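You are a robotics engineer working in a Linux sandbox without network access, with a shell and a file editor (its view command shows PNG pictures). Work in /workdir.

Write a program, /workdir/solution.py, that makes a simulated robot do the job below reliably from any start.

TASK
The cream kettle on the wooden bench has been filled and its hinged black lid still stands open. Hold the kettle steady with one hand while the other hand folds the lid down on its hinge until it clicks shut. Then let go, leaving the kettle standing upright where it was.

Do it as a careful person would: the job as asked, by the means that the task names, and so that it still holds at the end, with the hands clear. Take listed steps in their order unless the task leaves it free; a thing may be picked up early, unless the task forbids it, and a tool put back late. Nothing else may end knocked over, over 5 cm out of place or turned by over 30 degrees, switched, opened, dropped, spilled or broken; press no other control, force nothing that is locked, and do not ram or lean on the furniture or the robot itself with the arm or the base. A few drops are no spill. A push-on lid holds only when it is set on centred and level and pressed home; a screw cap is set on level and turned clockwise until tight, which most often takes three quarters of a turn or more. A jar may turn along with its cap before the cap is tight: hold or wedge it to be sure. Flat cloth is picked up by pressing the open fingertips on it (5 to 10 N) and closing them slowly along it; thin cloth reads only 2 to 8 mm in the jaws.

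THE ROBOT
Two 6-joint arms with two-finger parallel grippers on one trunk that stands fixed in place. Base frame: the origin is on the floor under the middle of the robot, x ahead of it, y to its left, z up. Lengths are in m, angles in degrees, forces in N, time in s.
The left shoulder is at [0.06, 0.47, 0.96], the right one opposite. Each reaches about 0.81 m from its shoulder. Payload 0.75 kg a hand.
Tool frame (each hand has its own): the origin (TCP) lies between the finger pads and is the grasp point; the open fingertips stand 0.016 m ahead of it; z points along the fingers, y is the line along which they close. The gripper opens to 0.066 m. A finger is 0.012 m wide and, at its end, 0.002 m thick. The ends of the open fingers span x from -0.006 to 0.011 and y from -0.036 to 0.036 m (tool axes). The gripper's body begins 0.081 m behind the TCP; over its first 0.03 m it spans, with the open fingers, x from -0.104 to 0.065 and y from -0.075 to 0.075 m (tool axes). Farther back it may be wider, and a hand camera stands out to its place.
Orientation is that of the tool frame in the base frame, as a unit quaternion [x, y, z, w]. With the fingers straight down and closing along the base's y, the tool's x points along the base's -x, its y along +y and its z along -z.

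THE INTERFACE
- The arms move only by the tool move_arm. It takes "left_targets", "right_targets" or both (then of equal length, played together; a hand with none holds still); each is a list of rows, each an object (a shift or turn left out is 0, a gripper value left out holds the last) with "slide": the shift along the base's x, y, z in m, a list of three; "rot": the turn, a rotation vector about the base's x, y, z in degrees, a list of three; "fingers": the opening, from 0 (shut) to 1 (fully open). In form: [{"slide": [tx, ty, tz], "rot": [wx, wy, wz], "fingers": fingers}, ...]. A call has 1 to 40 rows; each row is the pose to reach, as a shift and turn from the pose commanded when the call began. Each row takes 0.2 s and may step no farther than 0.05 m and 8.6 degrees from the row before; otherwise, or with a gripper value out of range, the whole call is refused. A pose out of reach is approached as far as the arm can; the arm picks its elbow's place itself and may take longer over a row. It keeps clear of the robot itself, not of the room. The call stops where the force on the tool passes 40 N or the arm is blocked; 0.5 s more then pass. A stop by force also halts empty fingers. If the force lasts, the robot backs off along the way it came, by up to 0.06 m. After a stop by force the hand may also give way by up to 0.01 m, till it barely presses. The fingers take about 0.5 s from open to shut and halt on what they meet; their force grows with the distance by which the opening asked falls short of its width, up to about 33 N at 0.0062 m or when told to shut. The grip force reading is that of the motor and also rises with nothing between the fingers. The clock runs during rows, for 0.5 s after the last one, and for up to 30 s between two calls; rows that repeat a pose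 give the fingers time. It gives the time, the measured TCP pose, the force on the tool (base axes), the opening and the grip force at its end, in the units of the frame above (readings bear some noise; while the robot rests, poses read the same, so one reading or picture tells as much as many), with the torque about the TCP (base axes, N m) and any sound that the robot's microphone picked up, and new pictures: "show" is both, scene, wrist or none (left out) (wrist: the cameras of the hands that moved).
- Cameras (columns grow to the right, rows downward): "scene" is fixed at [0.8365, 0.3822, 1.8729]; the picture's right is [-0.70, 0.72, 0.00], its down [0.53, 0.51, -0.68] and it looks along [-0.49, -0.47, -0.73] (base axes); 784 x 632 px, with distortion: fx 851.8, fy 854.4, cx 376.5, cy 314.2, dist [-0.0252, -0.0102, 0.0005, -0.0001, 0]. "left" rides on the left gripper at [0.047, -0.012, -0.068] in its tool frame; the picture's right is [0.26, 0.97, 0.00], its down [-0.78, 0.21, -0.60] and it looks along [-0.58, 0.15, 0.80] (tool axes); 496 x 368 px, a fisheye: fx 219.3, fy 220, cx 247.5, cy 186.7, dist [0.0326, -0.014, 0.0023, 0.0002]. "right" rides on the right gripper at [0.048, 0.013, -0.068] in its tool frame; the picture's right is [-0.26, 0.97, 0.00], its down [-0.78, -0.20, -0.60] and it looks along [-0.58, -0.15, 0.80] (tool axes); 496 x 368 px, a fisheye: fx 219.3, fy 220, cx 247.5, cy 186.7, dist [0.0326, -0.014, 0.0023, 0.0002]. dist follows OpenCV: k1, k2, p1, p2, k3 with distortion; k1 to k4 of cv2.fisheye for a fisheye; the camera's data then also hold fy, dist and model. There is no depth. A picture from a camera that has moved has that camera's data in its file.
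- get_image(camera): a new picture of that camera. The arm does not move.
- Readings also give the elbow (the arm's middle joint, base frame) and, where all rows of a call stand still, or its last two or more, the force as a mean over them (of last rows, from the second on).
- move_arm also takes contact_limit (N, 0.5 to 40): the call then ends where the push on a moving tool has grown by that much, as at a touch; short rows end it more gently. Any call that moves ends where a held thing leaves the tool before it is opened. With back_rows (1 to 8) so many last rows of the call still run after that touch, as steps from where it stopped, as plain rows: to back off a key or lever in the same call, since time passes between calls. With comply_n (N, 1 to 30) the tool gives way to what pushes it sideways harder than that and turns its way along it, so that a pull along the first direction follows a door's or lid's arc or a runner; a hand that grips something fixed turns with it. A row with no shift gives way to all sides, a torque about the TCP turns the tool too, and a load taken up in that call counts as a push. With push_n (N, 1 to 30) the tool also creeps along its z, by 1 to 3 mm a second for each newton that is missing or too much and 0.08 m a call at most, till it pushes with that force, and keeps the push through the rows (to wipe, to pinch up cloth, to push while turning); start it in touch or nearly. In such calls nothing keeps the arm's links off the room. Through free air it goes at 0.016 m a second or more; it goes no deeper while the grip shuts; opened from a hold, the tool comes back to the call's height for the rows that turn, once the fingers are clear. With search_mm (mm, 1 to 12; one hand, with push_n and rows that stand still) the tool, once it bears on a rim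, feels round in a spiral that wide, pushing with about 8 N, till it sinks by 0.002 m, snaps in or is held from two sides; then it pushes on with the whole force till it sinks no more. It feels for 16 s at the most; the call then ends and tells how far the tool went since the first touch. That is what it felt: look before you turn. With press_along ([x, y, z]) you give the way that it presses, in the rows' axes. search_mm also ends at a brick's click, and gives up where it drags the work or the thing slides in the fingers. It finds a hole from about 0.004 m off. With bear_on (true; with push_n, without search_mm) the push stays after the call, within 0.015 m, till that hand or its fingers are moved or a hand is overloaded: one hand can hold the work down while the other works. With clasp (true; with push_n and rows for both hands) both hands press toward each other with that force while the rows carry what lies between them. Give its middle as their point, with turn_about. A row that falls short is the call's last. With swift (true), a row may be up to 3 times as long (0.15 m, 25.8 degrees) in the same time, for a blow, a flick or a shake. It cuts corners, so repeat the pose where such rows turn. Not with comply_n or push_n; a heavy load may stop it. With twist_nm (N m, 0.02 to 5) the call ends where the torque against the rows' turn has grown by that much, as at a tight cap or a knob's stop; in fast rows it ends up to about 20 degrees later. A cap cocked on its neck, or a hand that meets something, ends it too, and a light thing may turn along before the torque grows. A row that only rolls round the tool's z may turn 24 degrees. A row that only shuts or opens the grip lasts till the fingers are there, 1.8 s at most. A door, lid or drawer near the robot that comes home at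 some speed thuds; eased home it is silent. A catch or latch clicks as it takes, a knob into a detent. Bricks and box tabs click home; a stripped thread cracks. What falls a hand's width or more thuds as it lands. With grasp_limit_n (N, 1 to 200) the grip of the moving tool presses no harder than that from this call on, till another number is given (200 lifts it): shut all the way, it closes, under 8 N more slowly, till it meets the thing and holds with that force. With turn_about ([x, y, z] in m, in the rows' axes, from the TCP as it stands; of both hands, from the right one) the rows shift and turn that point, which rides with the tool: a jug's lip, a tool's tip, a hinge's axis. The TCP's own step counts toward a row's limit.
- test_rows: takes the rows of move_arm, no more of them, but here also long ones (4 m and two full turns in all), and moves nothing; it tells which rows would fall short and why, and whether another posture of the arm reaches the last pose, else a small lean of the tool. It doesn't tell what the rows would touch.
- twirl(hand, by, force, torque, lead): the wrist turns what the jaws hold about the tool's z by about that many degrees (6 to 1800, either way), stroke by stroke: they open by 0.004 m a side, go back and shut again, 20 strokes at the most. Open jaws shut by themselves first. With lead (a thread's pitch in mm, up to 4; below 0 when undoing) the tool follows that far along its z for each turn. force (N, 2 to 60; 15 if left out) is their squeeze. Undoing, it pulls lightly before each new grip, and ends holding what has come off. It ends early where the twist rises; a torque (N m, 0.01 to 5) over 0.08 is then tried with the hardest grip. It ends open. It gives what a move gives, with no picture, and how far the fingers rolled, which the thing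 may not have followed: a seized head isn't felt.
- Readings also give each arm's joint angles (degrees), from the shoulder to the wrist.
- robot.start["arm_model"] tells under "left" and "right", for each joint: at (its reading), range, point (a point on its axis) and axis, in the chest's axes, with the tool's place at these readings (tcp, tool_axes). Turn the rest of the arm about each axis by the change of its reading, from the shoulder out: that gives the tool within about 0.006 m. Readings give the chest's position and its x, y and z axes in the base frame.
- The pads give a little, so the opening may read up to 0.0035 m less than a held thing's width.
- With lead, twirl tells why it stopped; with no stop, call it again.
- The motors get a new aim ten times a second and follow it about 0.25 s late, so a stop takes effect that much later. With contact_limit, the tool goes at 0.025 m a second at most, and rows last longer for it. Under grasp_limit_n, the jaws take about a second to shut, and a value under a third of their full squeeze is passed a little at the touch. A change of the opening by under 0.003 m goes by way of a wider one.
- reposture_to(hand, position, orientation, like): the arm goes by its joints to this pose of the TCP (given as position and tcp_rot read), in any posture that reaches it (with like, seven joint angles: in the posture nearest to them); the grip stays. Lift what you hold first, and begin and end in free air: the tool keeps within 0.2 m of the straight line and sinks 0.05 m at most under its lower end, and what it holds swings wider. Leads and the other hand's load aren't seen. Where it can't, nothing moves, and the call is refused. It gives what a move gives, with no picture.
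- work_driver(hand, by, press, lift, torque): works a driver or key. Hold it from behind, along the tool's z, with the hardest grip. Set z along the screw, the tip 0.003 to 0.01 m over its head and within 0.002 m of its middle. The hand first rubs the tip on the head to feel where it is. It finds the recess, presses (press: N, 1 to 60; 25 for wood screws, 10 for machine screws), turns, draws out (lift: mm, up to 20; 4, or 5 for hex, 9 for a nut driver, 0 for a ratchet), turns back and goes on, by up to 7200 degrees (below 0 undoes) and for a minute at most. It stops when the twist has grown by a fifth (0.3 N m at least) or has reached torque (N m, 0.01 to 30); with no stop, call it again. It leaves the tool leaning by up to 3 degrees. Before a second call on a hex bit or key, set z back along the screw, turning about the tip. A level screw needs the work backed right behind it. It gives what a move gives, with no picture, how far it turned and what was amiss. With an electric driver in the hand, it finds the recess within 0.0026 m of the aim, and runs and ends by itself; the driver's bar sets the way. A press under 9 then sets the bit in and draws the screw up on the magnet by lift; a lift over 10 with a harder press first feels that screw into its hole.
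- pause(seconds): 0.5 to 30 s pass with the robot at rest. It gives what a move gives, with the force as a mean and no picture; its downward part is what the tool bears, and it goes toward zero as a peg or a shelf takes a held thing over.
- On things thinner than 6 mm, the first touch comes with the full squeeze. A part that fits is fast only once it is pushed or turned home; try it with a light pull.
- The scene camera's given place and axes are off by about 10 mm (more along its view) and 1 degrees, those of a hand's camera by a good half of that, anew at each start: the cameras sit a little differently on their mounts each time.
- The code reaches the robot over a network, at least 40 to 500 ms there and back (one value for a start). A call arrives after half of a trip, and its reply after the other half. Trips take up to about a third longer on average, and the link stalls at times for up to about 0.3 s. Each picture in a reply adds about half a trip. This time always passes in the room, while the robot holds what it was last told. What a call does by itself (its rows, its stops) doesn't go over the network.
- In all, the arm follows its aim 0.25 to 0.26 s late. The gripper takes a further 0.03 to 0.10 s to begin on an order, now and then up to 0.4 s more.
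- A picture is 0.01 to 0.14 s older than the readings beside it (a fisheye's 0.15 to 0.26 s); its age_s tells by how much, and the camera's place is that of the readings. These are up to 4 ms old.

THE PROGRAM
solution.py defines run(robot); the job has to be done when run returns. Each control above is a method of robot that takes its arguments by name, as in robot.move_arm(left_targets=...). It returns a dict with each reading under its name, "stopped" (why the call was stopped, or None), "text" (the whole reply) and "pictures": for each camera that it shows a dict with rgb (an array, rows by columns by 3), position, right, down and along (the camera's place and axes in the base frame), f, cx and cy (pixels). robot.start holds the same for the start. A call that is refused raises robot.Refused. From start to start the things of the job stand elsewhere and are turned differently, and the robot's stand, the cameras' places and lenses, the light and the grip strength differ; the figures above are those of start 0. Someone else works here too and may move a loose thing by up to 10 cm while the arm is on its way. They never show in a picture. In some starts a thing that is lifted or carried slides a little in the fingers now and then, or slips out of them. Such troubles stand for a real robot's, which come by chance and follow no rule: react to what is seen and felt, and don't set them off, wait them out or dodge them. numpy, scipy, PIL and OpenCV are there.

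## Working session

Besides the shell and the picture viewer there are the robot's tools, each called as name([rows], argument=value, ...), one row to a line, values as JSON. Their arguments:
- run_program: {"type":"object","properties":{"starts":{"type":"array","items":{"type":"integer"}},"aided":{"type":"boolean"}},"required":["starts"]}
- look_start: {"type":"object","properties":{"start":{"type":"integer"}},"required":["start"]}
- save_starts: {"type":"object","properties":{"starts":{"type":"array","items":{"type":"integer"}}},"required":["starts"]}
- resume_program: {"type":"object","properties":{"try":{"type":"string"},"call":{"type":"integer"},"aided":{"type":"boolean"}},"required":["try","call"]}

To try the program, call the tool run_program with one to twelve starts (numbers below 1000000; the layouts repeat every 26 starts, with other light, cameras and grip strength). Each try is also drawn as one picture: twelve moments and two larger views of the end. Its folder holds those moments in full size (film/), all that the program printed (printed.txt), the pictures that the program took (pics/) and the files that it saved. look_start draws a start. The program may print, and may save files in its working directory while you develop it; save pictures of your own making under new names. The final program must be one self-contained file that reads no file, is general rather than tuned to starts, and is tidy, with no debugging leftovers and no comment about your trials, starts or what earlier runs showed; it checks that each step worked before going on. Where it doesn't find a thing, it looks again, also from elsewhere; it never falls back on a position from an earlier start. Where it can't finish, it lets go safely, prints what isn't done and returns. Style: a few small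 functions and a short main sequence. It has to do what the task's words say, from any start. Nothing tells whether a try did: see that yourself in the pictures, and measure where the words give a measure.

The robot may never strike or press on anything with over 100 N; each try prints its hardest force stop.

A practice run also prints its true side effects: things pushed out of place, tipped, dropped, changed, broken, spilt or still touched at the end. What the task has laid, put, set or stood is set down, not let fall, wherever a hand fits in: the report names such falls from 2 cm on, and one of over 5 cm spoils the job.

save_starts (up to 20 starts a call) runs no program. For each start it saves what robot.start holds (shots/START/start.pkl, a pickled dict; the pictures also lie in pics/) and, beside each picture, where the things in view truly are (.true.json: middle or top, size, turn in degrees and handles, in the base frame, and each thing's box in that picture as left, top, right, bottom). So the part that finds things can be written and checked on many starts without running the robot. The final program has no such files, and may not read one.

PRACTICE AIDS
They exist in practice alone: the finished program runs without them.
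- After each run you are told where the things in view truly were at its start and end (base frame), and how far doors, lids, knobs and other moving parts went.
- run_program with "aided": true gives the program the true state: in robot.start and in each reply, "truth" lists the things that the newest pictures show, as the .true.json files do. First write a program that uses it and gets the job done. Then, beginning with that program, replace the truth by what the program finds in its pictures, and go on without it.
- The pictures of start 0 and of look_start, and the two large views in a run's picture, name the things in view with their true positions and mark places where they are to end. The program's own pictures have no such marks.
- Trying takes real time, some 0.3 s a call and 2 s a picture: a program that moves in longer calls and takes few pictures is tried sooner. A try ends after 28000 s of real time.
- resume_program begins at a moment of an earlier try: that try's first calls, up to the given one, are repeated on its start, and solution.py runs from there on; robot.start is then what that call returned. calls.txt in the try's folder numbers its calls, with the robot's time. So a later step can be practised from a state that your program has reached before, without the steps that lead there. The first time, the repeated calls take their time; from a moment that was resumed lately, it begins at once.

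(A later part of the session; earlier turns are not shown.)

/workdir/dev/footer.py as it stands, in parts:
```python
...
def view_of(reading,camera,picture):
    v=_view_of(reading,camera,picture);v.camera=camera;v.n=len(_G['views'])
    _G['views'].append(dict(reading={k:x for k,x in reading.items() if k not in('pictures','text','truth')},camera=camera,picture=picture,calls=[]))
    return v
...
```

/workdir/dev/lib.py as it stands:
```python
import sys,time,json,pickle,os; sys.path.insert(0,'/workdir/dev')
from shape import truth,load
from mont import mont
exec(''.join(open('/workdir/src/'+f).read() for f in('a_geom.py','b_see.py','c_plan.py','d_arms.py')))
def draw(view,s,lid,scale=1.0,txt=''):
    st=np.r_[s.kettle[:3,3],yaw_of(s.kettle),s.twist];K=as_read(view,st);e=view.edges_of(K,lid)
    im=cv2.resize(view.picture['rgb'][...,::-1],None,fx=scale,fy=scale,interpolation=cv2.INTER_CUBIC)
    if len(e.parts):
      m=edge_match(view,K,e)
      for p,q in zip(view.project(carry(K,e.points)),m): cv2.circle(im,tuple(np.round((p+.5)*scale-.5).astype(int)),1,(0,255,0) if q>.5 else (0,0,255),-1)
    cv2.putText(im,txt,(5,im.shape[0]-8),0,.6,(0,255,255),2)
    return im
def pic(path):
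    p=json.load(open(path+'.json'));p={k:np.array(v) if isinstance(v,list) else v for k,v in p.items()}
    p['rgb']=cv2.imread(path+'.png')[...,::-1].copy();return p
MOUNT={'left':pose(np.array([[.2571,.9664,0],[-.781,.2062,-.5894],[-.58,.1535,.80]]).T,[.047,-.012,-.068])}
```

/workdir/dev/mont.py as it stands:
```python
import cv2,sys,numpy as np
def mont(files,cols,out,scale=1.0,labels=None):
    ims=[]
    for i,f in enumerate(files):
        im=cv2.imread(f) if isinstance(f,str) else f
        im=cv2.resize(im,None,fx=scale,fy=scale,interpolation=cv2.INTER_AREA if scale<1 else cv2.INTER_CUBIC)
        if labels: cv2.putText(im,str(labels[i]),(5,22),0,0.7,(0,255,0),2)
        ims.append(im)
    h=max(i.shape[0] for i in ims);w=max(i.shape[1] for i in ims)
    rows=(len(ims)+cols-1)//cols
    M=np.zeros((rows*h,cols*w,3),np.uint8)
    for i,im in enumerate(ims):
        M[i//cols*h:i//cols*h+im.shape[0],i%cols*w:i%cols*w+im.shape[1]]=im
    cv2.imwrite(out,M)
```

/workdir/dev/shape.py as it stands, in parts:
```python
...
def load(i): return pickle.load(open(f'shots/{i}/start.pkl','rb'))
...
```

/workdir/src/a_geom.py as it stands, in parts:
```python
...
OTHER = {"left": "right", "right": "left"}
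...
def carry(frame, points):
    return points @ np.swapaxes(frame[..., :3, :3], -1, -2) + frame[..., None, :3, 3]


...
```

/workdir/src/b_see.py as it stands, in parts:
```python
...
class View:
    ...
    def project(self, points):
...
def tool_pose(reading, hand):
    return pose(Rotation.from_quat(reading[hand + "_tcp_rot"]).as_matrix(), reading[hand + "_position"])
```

View /workdir/dev/m1.png

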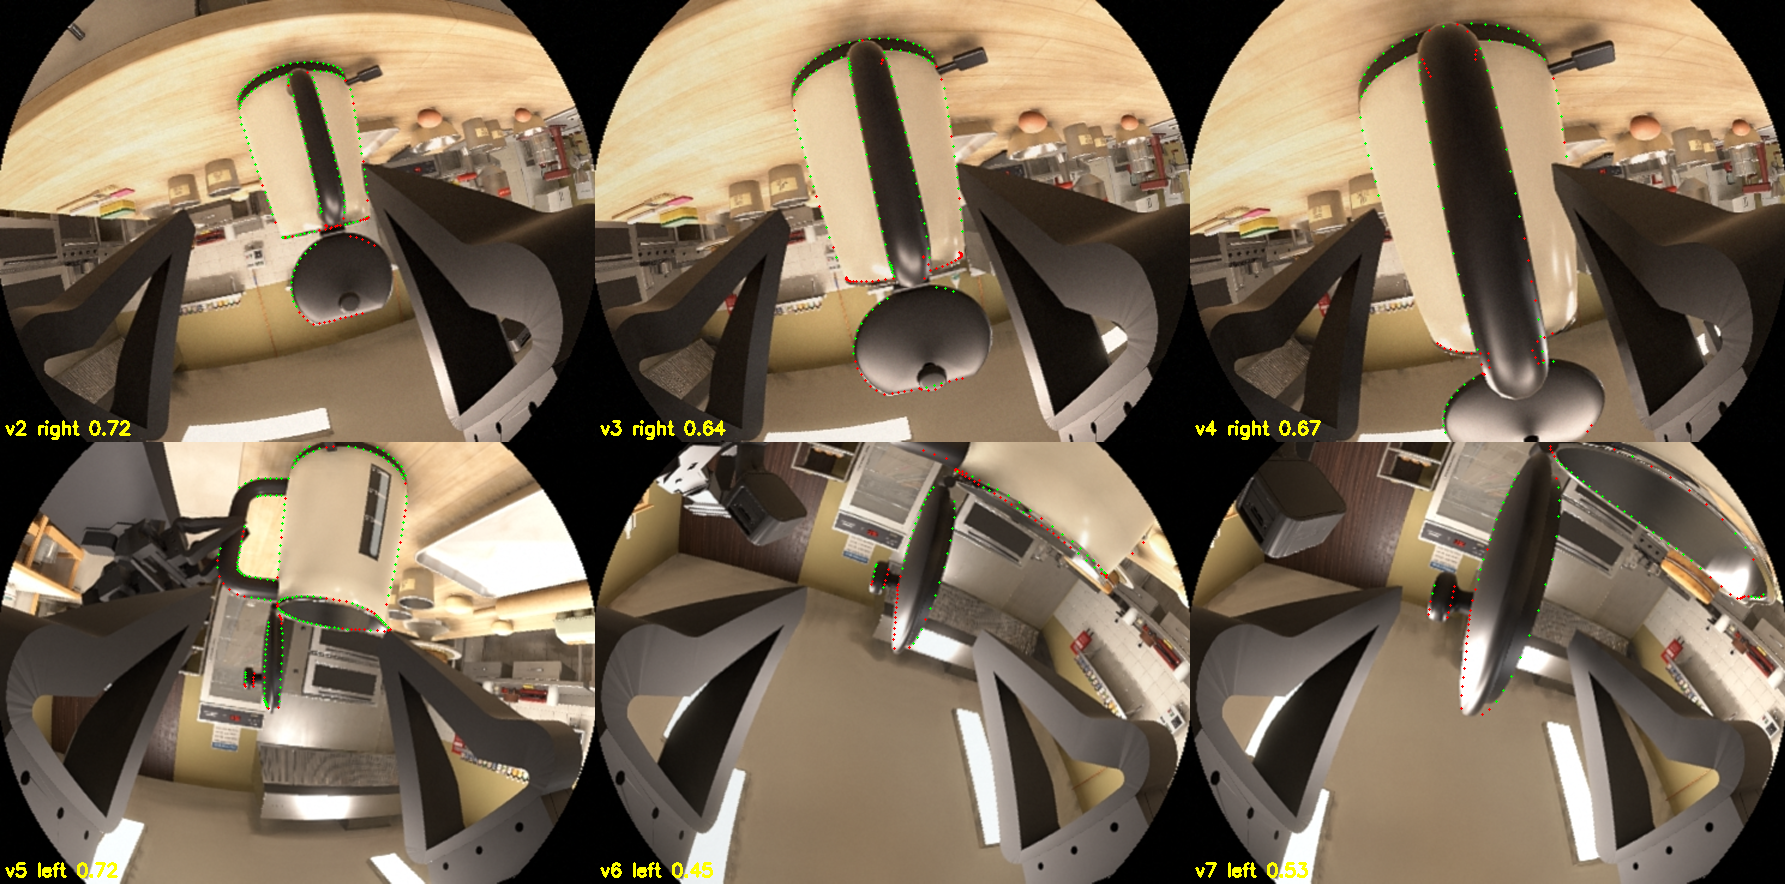

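View /workdir/runs/006_start9/film.png

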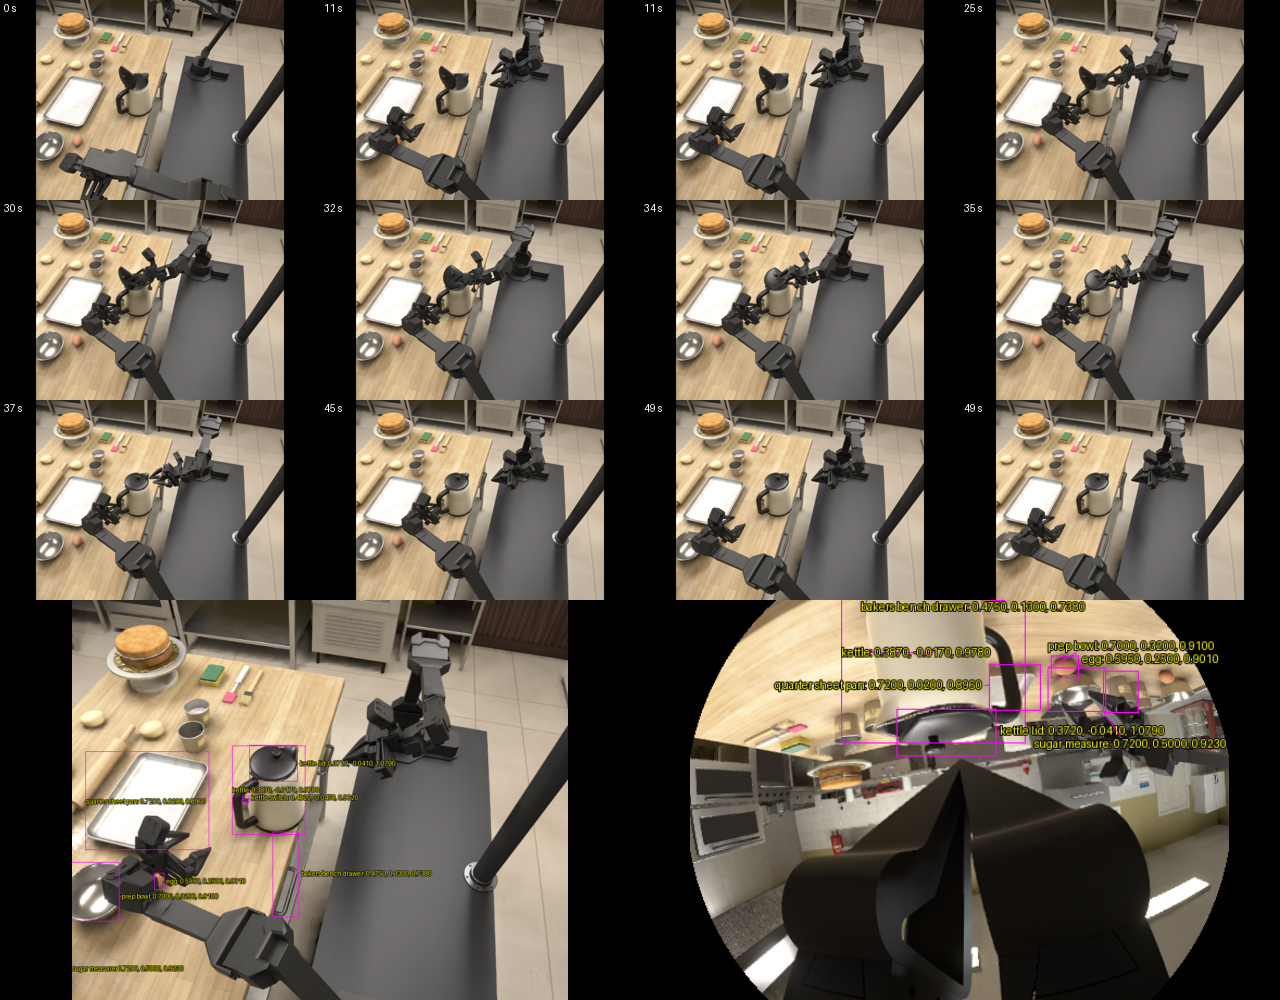

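```bash
cd /workdir; cat > dev/tips.py <<'E'
from lib import *
ims=[]
for h in OTHER:
    A=np.array([load(i)['pictures'][h]['rgb'][...,::-1] for i in range(60)]).astype(np.float32)
    m=(A.mean(-1)<95).mean(0)
    ims.append(cv2.cvtColor((m*255).astype(np.uint8),cv2.COLOR_GRAY2BGR))
    st=load(0);v=view_of(st,h,st['pictures'][h]);T=tool_pose(st,h)
    im=np.median(A,0).astype(np.uint8)
    for sg in(1,-1):
        for x in(-.006,.011):
            for y in(.033,.036):
                q=v.project(carry(T,np.array([[x,sg*y,.016]])))[0];cv2.circle(im,tuple(np.round(q).astype(int)),1,(0,0,255),-1)
    ims.append(im)
    print([np.round((np.linalg.inv(tool_pose(load(i),h))@np.r_[load(i)['pictures'][h]['position'],1])[:3],4) for i in range(4)],[load(i)['pictures'][h]['f'] for i in range(6)])
mont(ims,2,'dev/m1.png',1.6)
E
python3 dev/tips.py
```

```text
[array([ 0.0467, -0.0121, -0.0675]), array([ 0.048 , -0.0131, -0.0673]), array([ 0.0482, -0.0128, -0.0673]), array([ 0.0473, -0.0129, -0.0672])] [219.3, 219.3, 219.3, 219.3, 219.3, 219.3]
[array([ 0.047 ,  0.0123, -0.069 ]), array([ 0.0483,  0.0125, -0.0682]), array([ 0.0481,  0.0127, -0.069 ]), array([ 0.0475,  0.0121, -0.0688])] [219.3, 219.3, 219.3, 219.3, 219.3, 219.3]
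```

View /workdir/dev/m1.png

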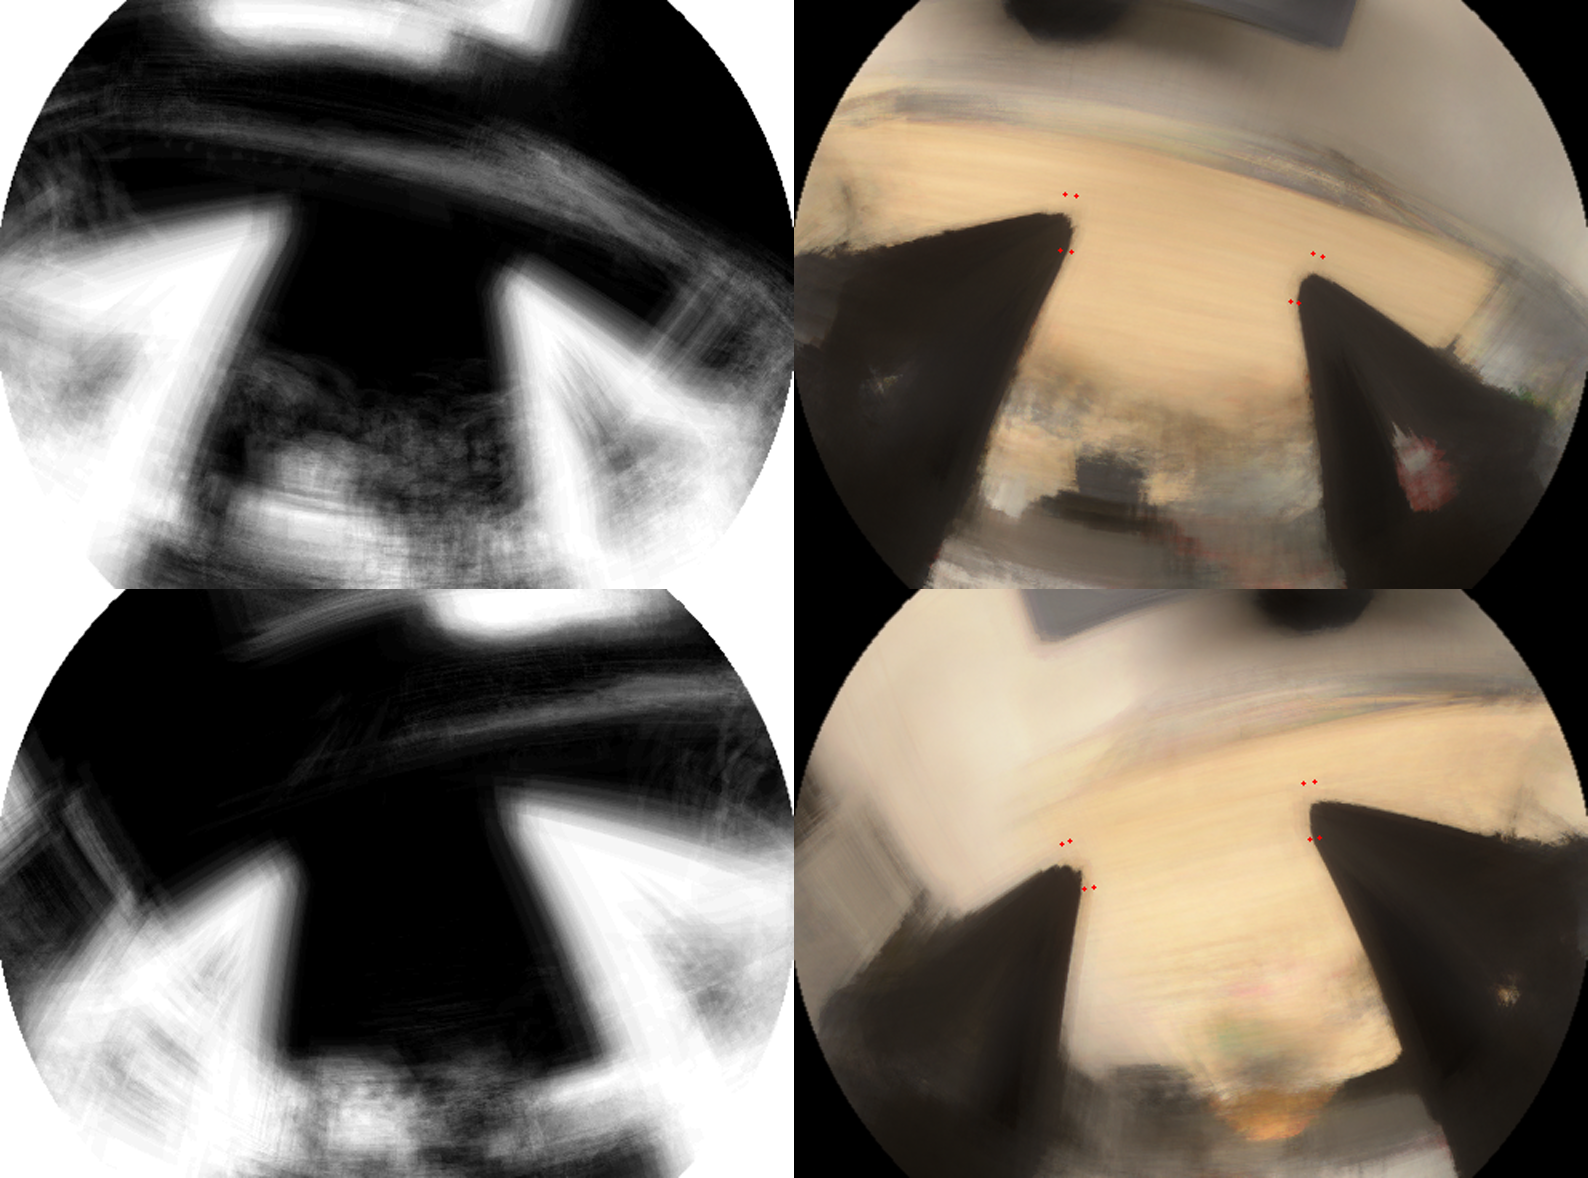

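```bash
cd /workdir && cat build.sh && cat src/a_geom.py src/b_see.py
```

```text
cd /workdir
cat src/a_geom.py src/b_see.py src/c_plan.py src/d_arms.py src/e_task.py > solution.py
if [ "$1" = dev ]; then cat dev/footer.py >> solution.py; fi
python3 -m py_compile solution.py
"""Shut the kettle's lid: one hand holds the handle, the other folds the lid down till it clicks."""
from dataclasses import dataclass

import cv2
import numpy as np
from scipy.ndimage import map_coordinates
from scipy.spatial.transform import Rotation

X, Y, Z = np.eye(3)
OTHER = {"left": "right", "right": "left"}

# The robot, in metres.
BENCH = 0.88
SHOULDER = {"left": np.array([0.06, 0.47, 0.96]), "right": np.array([0.06, -0.47, 0.96])}
UPPER_ARM, FOREARM, HAND_LENGTH = 0.306, 0.300, 0.200
FULL_GAP = 0.066
FINGERTIP = np.array([0.0025, 0.0, 0.011])
# Balls (x, y, z, radius) that cover the gripper in the tool frame; a finger's y counts from its pad.
FINGER_BALLS = np.array([[0.0025, 0.001, 0.011, 0.007], [0.002, 0.003, -0.003, 0.011], [0.001, 0.005, -0.02, 0.017],
                         [0.0, 0.007, -0.045, 0.027], [0.0, 0.025, -0.06, 0.02]])
PALM_BALLS = np.array([[0.0, 0.06, -0.092, 0.022], [0.0, -0.06, -0.092, 0.022], [0.0, 0.03, -0.095, 0.033],
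                       [0.0, -0.03, -0.095, 0.033], [0.0, 0.0, -0.115, 0.04], [0.0, 0.0, -0.155, 0.042],
                       [0.0, 0.0, -0.2, 0.042], [0.05, 0.0, -0.075, 0.026], [-0.082, 0.0, -0.11, 0.034],
                       [-0.045, 0.0, -0.125, 0.025]])
FINGERS = 2 * len(FINGER_BALLS)

# The kettle in its own frame: origin under the body's axis, x toward the handle, z up.
BODY_HEIGHTS = [0.0, 0.013, 0.03, 0.07, 0.12, 0.165, 0.19]
BODY_RADII = [0.0785, 0.0785, 0.078, 0.0735, 0.068, 0.0624, 0.0585]
FOOT_TOP, RIM_HEIGHT, RIM_RADIUS, SPOUT_LENGTH = 0.0133, 0.1915, 0.0573, 0.019
HANDLE_XZ = [(0.066, 0.1775), (0.088, 0.1791), (0.1, 0.1786), (0.109, 0.1753), (0.116, 0.1693), (0.12, 0.16),
             (0.1214, 0.15), (0.1263, 0.075), (0.1259, 0.064), (0.1235, 0.056), (0.119, 0.05), (0.112, 0.0453),
             (0.102, 0.0416), (0.084, 0.0368)]
HANDLE_RADIUS = 0.011
GRIP_POINT = np.array([0.1235, 0.0, 0.118])
SWITCH = np.array([0.0567, -0.0988, 0.02])
HINGE = np.array([0.0615, 0.0, 0.199])
LID_OPEN = np.radians(82.0)
LID_MIDDLE, LID_RADIUS, LID_FRONT, LID_EDGE = 0.0617, 0.0534, 0.097, 0.0048
KNOB_ALONG, KNOB_ABOVE, KNOB_RADIUS = 0.0744, 0.02, 0.0118


def unit(v):
    return v / (np.linalg.norm(v, axis=-1, keepdims=True) + 1e-12)


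def turn(vector):
    """Rotation matrices of rotation vectors."""
    vector = np.asarray(vector, float)
    return Rotation.from_rotvec(vector.reshape(-1, 3)).as_matrix().reshape(vector.shape + (3,))


def about(axis, angle):
    return turn(np.multiply.outer(angle, axis))


def pose(rotation, position):
    """4x4 poses; rotations and positions are broadcast against each other."""
    rotation, position = np.asarray(rotation), np.asarray(position)
    out = np.zeros(np.broadcast_shapes(rotation.shape[:-2], position.shape[:-1]) + (4, 4))
    out[..., :3, :3], out[..., :3, 3], out[..., 3, 3] = rotation, position, 1.0
    return out


def carry(frame, points):
    return points @ np.swapaxes(frame[..., :3, :3], -1, -2) + frame[..., None, :3, 3]


def shifted(poses, shift):
    return pose(poses[..., :3, :3], poses[..., :3, 3] + shift)


def standing(x, y, yaw):
    """The pose of a kettle that stands on the bench."""
    return pose(about(Z, yaw), [x, y, BENCH])


def yaw_of(frame):
    return np.arctan2(frame[1, 0], frame[0, 0])


def resample(line, count):
    length = np.r_[0, np.cumsum(np.linalg.norm(np.diff(line, axis=0), axis=1))]
    return np.stack([np.interp(np.linspace(0, length[-1], count), length, c) for c in line.T], axis=1)


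HANDLE = resample(np.insert(HANDLE_XZ, 1, 0.0, axis=1), 32)


def lid_axes(angle):
    """The way from the hinge along the lid, and the normal of the lid's top."""
    return np.array([-np.cos(angle), 0, np.sin(angle)]), np.array([np.sin(angle), 0, np.cos(angle)])


def to_body(points):
    z = points[..., 2]
    wall = np.hypot(points[..., 0], points[..., 1]) - np.interp(z, BODY_HEIGHTS, BODY_RADII)
    return np.maximum(wall, np.maximum(z - RIM_HEIGHT, -z))


def to_handle(points):
    squares = (points ** 2).sum(-1)[..., None] - 2 * points @ HANDLE.T + (HANDLE ** 2).sum(-1)
    return np.sqrt(np.maximum(squares.min(-1), 0)) - HANDLE_RADIUS


def to_lid(points, angle):
    along, normal = lid_axes(angle)
    u, y, n = (points - HINGE) @ along, points[..., 1], (points - HINGE) @ normal
    beside = np.maximum(np.hypot(u - LID_MIDDLE, y) - LID_RADIUS, u - LID_FRONT)
    plate = np.hypot(np.maximum(beside, 0), n) - LID_EDGE
    knob = np.hypot(np.maximum(np.hypot(u - KNOB_ALONG, y) - KNOB_RADIUS + 0.005, 0), n - KNOB_ABOVE) - 0.005
    return np.minimum(plate, knob)


def to_kettle(points, lid, with_handle=True):
    """Distance from points in the kettle's frame to the kettle; lid is the lid's angle, None to leave it out."""
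    parts = [to_body(points), np.linalg.norm(points - SWITCH, axis=-1) - 0.03,
             np.linalg.norm(points - [-0.06, 0, 0.178], axis=-1) - 0.02]
    if with_handle:
        parts.append(to_handle(points))
    if lid is not None:
        parts.append(to_lid(points, lid))
    return np.min(parts, axis=0)


def arm_joints(hand, poses):
    """Waist, upper arm and forearm from upright, the three wrist angles; and the distance shoulder to wrist."""
    wrist = poses[..., :3, 3] - HAND_LENGTH * poses[..., :3, 2] - SHOULDER[hand]
    span = np.linalg.norm(wrist, axis=-1)
    waist = np.arctan2(wrist[..., 1], wrist[..., 0])
    bend = np.arccos(np.clip((span ** 2 - UPPER_ARM ** 2 - FOREARM ** 2) / (2 * UPPER_ARM * FOREARM), -1, 1))
    upper = np.arccos(wrist[..., 2] / span) - np.arctan2(FOREARM * np.sin(bend), UPPER_ARM + FOREARM * np.cos(bend))
    m = np.swapaxes(about(Z, waist) @ about(Y, upper + bend), -1, -2) @ poses[..., :3, :3]
    return np.stack([waist, upper, upper + bend, np.arctan2(m[..., 1, 2], m[..., 0, 2]),
                     np.arccos(np.clip(m[..., 2, 2], -1, 1)), np.arctan2(m[..., 2, 1], -m[..., 2, 0])], axis=-1), span


def arm_places(hand, joints):
    """The elbow, the wrist and the tool's pose at these joint angles."""
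    waist, upper, fore, roll, pitch, twist = np.moveaxis(joints, -1, 0)
    forearm = about(Z, waist) @ about(Y, fore)
    elbow = SHOULDER[hand] + UPPER_ARM * (about(Z, waist) @ about(Y, upper))[..., 2]
    wrist = elbow + FOREARM * forearm[..., 2]
    tool = forearm @ about(Z, roll) @ about(Y, pitch) @ about(Z, twist)
    return elbow, wrist, pose(tool, wrist + HAND_LENGTH * tool[..., 2])


def arm_balls(hand, poses, gap):
    """Centres and radii of balls that cover fingers, palm and forearm, in this order."""
    finger = FINGER_BALLS + [0, gap / 2, 0, 0]
    balls = np.vstack([finger, finger * [1, -1, 1, 1], PALM_BALLS])
    elbow, wrist, _ = arm_places(hand, arm_joints(hand, poses)[0])
    forearm = wrist[..., None, :] + np.linspace(0.17, 1, 6)[:, None] * (elbow - wrist)[..., None, :]
    return np.concatenate([carry(poses, balls[:, :3]), forearm], axis=-2), np.r_[balls[:, 3], np.full(6, 0.042)]


# ---------------------------------------------------------------- seeing

BASE, SIDE, RIM, GRIP, LID = range(5)
DIRECTIONS = 16


@dataclass
class Outline:
    """Points of the kettle's visible edges, with their tangents and the way from the dark to the light side."""
    points: np.ndarray
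    tangents: np.ndarray
    outward: np.ndarray
    parts: np.ndarray

    def only(self, keep):
        return Outline(self.points[keep], self.tangents[keep], self.outward[keep], self.parts[keep])


def tube_edge(centres, radius, eye, inside):
    """The silhouette of a tube, on the side that faces away from `inside`."""
    tangents = unit(np.gradient(centres, axis=0))
    outward = unit(np.cross(tangents, centres - eye))
    outward *= np.sign(((centres - inside) * outward).sum(-1))[:, None]
    return centres + radius * outward, tangents, outward


def body_edges(eye):
    around = np.linspace(-np.pi, np.pi, 60, endpoint=False)
    radial = np.stack([np.cos(around), np.sin(around), 0 * around], axis=1)
    front = radial[(radial * unit(eye - BODY_RADII[0] * radial)).sum(-1) > 0.12]
    spout = SPOUT_LENGTH * np.exp(-((np.pi - np.abs(around)) / 0.307) ** 2)
    rim = radial * (RIM_RADIUS + spout)[:, None] + RIM_HEIGHT * Z
    edges = [(BASE, front * BODY_RADII[0], np.cross(Z, front), front - Z),
             (BASE, front * BODY_RADII[0] + FOOT_TOP * Z, np.cross(Z, front), 0 * front + Z),
             (RIM, rim, unit(np.roll(rim, -1, 0) - np.roll(rim, 1, 0)), radial)]
    z = np.linspace(0.02, 0.17, 16)
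    radius = np.interp(z, BODY_HEIGHTS, BODY_RADII)
    slope = np.gradient(radius, z)
    graze = np.arccos(np.clip((radius + slope * (eye[2] - z)) / np.hypot(eye[0], eye[1]), -1, 1))
    for sign in (1, -1):
        out = about(Z, np.arctan2(eye[1], eye[0]) + sign * graze)[..., 0]
        edges.append((SIDE, out * radius[:, None] + np.outer(z, Z), out * slope[:, None] + Z, out))
    return edges


def fitting_edges(eye, lid):
    tangents = unit(np.gradient(HANDLE, axis=0))
    across = unit(np.cross(tangents, HANDLE - eye))
    edges = [(GRIP, HANDLE + HANDLE_RADIUS * out, tangents, out) for out in (across, -across)]
    along, normal = lid_axes(lid)
    around = np.linspace(-2.8, 2.8, 44)[:, None]
    plate = (HINGE + np.minimum(LID_MIDDLE + LID_RADIUS * np.cos(around), LID_FRONT) * along
             + LID_RADIUS * np.sin(around) * Y - 0.0024 * normal)
    knob = HINGE + KNOB_ALONG * along + KNOB_ABOVE * normal
    ring = knob + (KNOB_RADIUS - 0.0044) * (np.cos(around[::4]) * along + np.sin(around[::4]) * Y)
    return edges + [(LID, *tube_edge(plate, LID_EDGE, eye, plate.mean(0))), (LID, *tube_edge(ring, 0.0044, eye, knob))]


def outline(eye, lid):
    """The edges that the kettle shows to an eye in its frame, without those that lie black on black."""
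    edges = body_edges(eye) + fitting_edges(eye, lid)
    found = Outline(*(np.concatenate([edge[i] for edge in edges]) for i in (1, 2, 3)),
                    np.concatenate([np.full(len(edge[1]), edge[0]) for edge in edges]))
    toward = np.arange(-0.2, 0.2, 0.005)
    rays = (found.points + 0.0035 * unit(found.outward))[:, None] + unit(eye - found.points)[:, None] * toward[:, None]
    black = np.minimum(to_handle(rays), to_lid(rays, lid)) < 0
    before = toward > 0.004
    hidden = (black | (to_body(rays) < 0) & (found.parts != BASE)[:, None])[:, before].any(1)
    return found.only(~hidden & ~(black.any(1) & (found.parts >= RIM)))


class View:
    """A picture with its camera and its edges. The camera's turn is uncertain about `pivot`, by `wobble` radians."""

    def __init__(self, picture, pivot, wobble, balls):
        self.picture, self.pivot, self.wobble, self.balls = picture, np.asarray(pivot), wobble, balls
        self.eye = np.asarray(picture["position"], float)
        self.axes = np.array([picture["right"], picture["down"], picture["along"]], float)
        colour = np.log(cv2.GaussianBlur(picture["rgb"].astype(np.float32), (0, 0), 0.9) + 30)
        layers = colour.mean(2), 2.5 * (colour[..., 2] - colour[..., 0])
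        self.slopes = np.array([np.gradient(layer)[::-1] for layer in layers])
        self.size = np.array(colour.shape[1::-1])

    def project(self, points):
        x, y, z = np.moveaxis((points - self.eye) @ self.axes.T, -1, 0)
        k = self.picture["dist"]
        if self.picture["model"] == "fisheye":
            side = np.hypot(x, y) + 1e-9
            angle = np.arctan2(side, z)
            scale = angle * np.polyval([k[3], k[2], k[1], k[0], 1], angle ** 2) / side
            x, y = x * scale, y * scale
        else:
            x, y = np.clip(np.array([x, y]) / np.maximum(z, 1e-3), -1, 1)
            square = x * x + y * y
            scale = np.polyval([k[4], k[1], k[0], 1], square)
            x, y = (x * scale + 2 * k[2] * x * y + k[3] * (square + 2 * x * x),
                    y * scale + 2 * k[3] * x * y + k[2] * (square + 2 * y * y))
        return np.stack([self.picture["f"] * x + self.picture["cx"], self.picture["fy"] * y + self.picture["cy"]], -1)

    def sees(self, points):
        """Whether points lie inside the picture and not behind one of the robot's arms."""
        pixels = self.project(points)
        inside = ((pixels > 3) & (pixels < self.size - 4)).all(-1)
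        if self.picture["model"] == "fisheye":
            inside &= np.linalg.norm(pixels - self.size / 2, axis=-1) < 0.48 * self.size[0]
        centres, radii = self.balls
        depth = unit(points - self.eye) @ (centres - self.eye).T
        miss = ((centres - self.eye) ** 2).sum(-1) - depth ** 2
        nearer = (depth > 0) & (depth < np.linalg.norm(points - self.eye, axis=-1)[:, None] + radii)
        return inside & ~(nearer & (miss < radii ** 2)).any(-1)

    def edges_of(self, kettle, lid):
        """The outline that a kettle at this pose shows in the picture."""
        found = outline((self.eye - kettle[:3, 3]) @ kettle[:3, :3], lid)
        return found.only(self.sees(carry(kettle, found.points)))

    def normals(self, kettle, edges):
        pixels, ahead, out = (self.project(carry(kettle, edges.points + 0.001 * step))
                              for step in (0, edges.tangents, edges.outward))
        normals = unit(ahead - pixels)[:, ::-1] * [1, -1]
        return pixels, normals * np.where(((out - pixels) * normals).sum(-1) < 0, -1, 1)[:, None]

    def profiles(self, kettle, edges, offsets):
        """How steeply, and how cleanly along the normal, the picture changes at offsets from the outline."""
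        pixels, normals = self.normals(kettle, edges)
        spots = pixels[:, None] + normals[:, None] * offsets[:, None]
        slopes = np.array([[map_coordinates(s, [spots[..., 1], spots[..., 0]], order=1) for s in layer]
                           for layer in self.slopes])
        rise, sizes = np.einsum("lkno,nk->lno", slopes, normals), np.hypot(slopes[:, 0], slopes[:, 1])
        side = (edges.parts == SIDE)[:, None]
        rise = np.where(side, np.hypot(*rise), np.maximum(rise[0], 0))
        return pixels, normals, rise, edge_quality(rise, np.where(side, np.hypot(*sizes), sizes[0]))

    def edge_maps(self, slack):
        """For each direction, how much better than usual an edge is within `slack` pixels: dark to light, then any."""
        sizes, maps = np.hypot(self.slopes[:, 0], self.slopes[:, 1]), np.empty((2, DIRECTIONS, *self.size[::-1]), "f")
        for index, angle in enumerate(np.arange(DIRECTIONS) * 2 * np.pi / DIRECTIONS):
            rise = self.slopes[:, 0] * float(np.cos(angle)) + self.slopes[:, 1] * float(np.sin(angle))
            for kind, quality in enumerate([edge_quality(np.maximum(rise[0], 0), sizes[0]),
                                            edge_quality(np.hypot(*rise), np.hypot(*sizes))]):
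                near = cv2.dilate(cv2.blur(quality, (3, 3)), np.ones((2 * slack + 1,) * 2))
                maps[kind, index] = near - 0.7 * cv2.blur(near, (41, 41))
        return maps


def edge_quality(rise, size):
    return (rise / (size + 1e-6)) ** 6 * size ** 2 / (size ** 2 + 0.025 ** 2)


def shift_scores(view, maps, kettle, edges, shifts):
    """How well the outline matches the edge maps for each shift of the kettle."""
    _, normals = view.normals(kettle, edges)
    direction = np.round(np.arctan2(normals[:, 1], normals[:, 0]) * DIRECTIONS / (2 * np.pi)).astype(int) % DIRECTIONS
    pixels = np.round(view.project(carry(kettle, edges.points) + shifts[:, None])).astype(int)
    inside = ((pixels >= 0) & (pixels < view.size)).all(-1)
    column, row = np.moveaxis(np.clip(pixels, 0, view.size - 1), -1, 0)
    return (maps[(edges.parts == SIDE) * 1, direction, row, column] * inside).sum(-1) / (len(normals) + 30)


def grid(*axes):
    return np.stack(np.meshgrid(*axes), -1).reshape(-1, len(axes))


def peaks(places, scores, count, spacing):
    """Indices of the best places that lie `spacing` apart."""
    chosen, scores = [], scores.copy()
    for _ in range(count):
        chosen.append(scores.argmax())
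        scores[np.linalg.norm(places - places[chosen[-1]], axis=-1) < spacing] = -np.inf
    return chosen


@dataclass
class Sighting:
    """The upright kettle, the turn by which the camera is truly off its reading, and the share of edges found."""
    kettle: np.ndarray
    twist: np.ndarray
    score: float
    count: int


def as_read(view, state):
    """Where the camera, taken at its reading, sees the kettle of a state (x, y, z, yaw, the camera's twist)."""
    back = turn(-state[4:])
    return pose(back @ about(Z, state[3]), view.pivot + back @ (state[:3] - view.pivot))


def refine(view, state, lid, expected, spread):
    """Pull the outline onto the picture's edges. `expected` and `spread` are the prior of (x, y, z, yaw)."""
    state, expected, spread = state.copy(), np.r_[expected, 0, 0, 0], np.r_[spread, [view.wobble] * 3]
    for round_, reach in enumerate([9, 8, 7, 6, 5, 4, 3, 3, 2, 2]):
        kettle = as_read(view, state)
        if round_ % 3 == 0:
            edges = view.edges_of(kettle, lid)
        if len(edges.parts) < 30:
            return Sighting(kettle, state[4:], 0.0, 0)
        offsets = np.arange(-reach, reach + 0.1, 0.25)
        pixels, normals, rise, quality = view.profiles(kettle, edges, offsets)
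        crest = (rise >= np.roll(rise, 1, 1)) & (rise > np.roll(rise, -1, 1)) & (np.abs(offsets) < reach)
        merit = crest * quality * rise ** 0.3 * np.exp(-(offsets / reach) ** 2)
        best = merit.argmax(1)
        miss, trust = offsets[best], (crest * quality)[np.arange(len(best)), best]
        slopes = np.array([((view.project(carry(as_read(view, state + step), edges.points)) - pixels) * normals).sum(-1)
                           for step in 1e-4 * np.eye(7)]).T / 1e-4
        change = np.zeros(7)
        for _ in range(3):
            weight = trust / (1 + ((miss - slopes @ change) / (0.35 * reach)) ** 2) / (0.6 * reach) ** 2
            change = np.linalg.solve(slopes.T @ (slopes * weight[:, None]) + np.diag(spread ** -2),
                                     slopes.T @ (miss * weight) + (expected - state) / spread ** 2)
        state += change
    return Sighting(pose(about(Z, state[3]), state[:3]), state[4:],
                    edge_match(view, as_read(view, state), edges).mean(), len(edges.parts))


def edge_match(view, kettle, edges):
    """For each point of the outline, how well it lies on the crest of an edge (0 to 1)."""
    offsets = np.arange(-4, 4.1, 0.5)
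    _, _, rise, quality = view.profiles(kettle, edges, offsets)
    near = np.abs(offsets) <= 1.0
    return quality[:, near].max(1) * (rise[:, near].max(1) / (rise.max(1) + 1e-6)) ** 2


def search_bench(view, lid):
    """Find the kettle anywhere on the bench: first its round body, then its turn."""
    maps, places, scores = view.edge_maps(2), [], []
    tile = grid(*[np.arange(-0.075, 0.075, 0.006)] * 2, [0])
    for x, y in grid(np.arange(0.3, 0.8, 0.15), np.arange(-0.45, 0.5, 0.15)):
        kettle = standing(x, y, np.arctan2(y - view.eye[1], x - view.eye[0]))
        edges = outline((view.eye - kettle[:3, 3]) @ kettle[:3, :3], lid)
        places.append(kettle[:3, 3] + tile)
        scores.append(shift_scores(view, maps, kettle, edges.only(edges.parts <= RIM), tile))
    places, guesses = np.concatenate(places), []
    nudges = grid(*[np.arange(-0.012, 0.013, 0.004)] * 2, [0])
    for place in places[peaks(places, np.concatenate(scores), 6, 0.025)]:
        for yaw in np.radians(np.arange(0, 360, 12)):
            kettle = standing(place[0], place[1], yaw)
            local = shift_scores(view, maps, kettle, view.edges_of(kettle, lid), nudges)
            guesses.append(np.r_[place + nudges[local.argmax()], yaw, local.max()])
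    guesses = np.array(guesses)
    sightings = [refine(view, np.r_[guess[:4], 0, 0, 0], lid, guess[:4], [0.05, 0.05, 0.012, 0.3])
                 for guess in guesses[peaks(guesses[:, :4] * [1, 1, 1, 0.05], guesses[:, 4], 6, 0.015)]]
    return max(sightings, key=merit_of)


def merit_of(sighting):
    return sighting.score * sighting.count / (sighting.count + 30)


def search_near(view, kettle, lid, reach):
    """Find the kettle within `reach` of where it is expected, turned about as expected."""
    span = np.linspace(-reach, reach, 15)
    shifts = grid(span, span, span * min(1, 0.035 / reach))
    scores = shift_scores(view, view.edge_maps(4), kettle, view.edges_of(kettle, lid), shifts)
    expected = np.r_[kettle[:3, 3], yaw_of(kettle)]
    starts = [np.zeros(3), *shifts[peaks(shifts, scores, 6, 0.4 * reach)]]
    return max((refine(view, np.r_[expected + np.r_[shift, 0], 0, 0, 0], lid, expected, [reach, reach, 0.02, 0.03])
                for shift in starts), key=merit_of)


def view_of(reading, camera, picture):
    """The view of a camera, with the arms' places taken from the reading."""
    balls = [arm_balls(hand, tool_pose(reading, hand), reading[hand + "_finger_gap"]) for hand in OTHER]
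    if camera == "scene":
        return View(picture, picture["position"], 0.012, [np.concatenate(part) for part in zip(*balls)])
    own = list(OTHER).index(camera)
    balls[own] = balls[own][0][:FINGERS], balls[own][1][:FINGERS]
    return View(picture, reading[camera + "_position"], 0.06, [np.concatenate(part) for part in zip(*balls)])


def tool_pose(reading, hand):
    return pose(Rotation.from_quat(reading[hand + "_tcp_rot"]).as_matrix(), reading[hand + "_position"])
```

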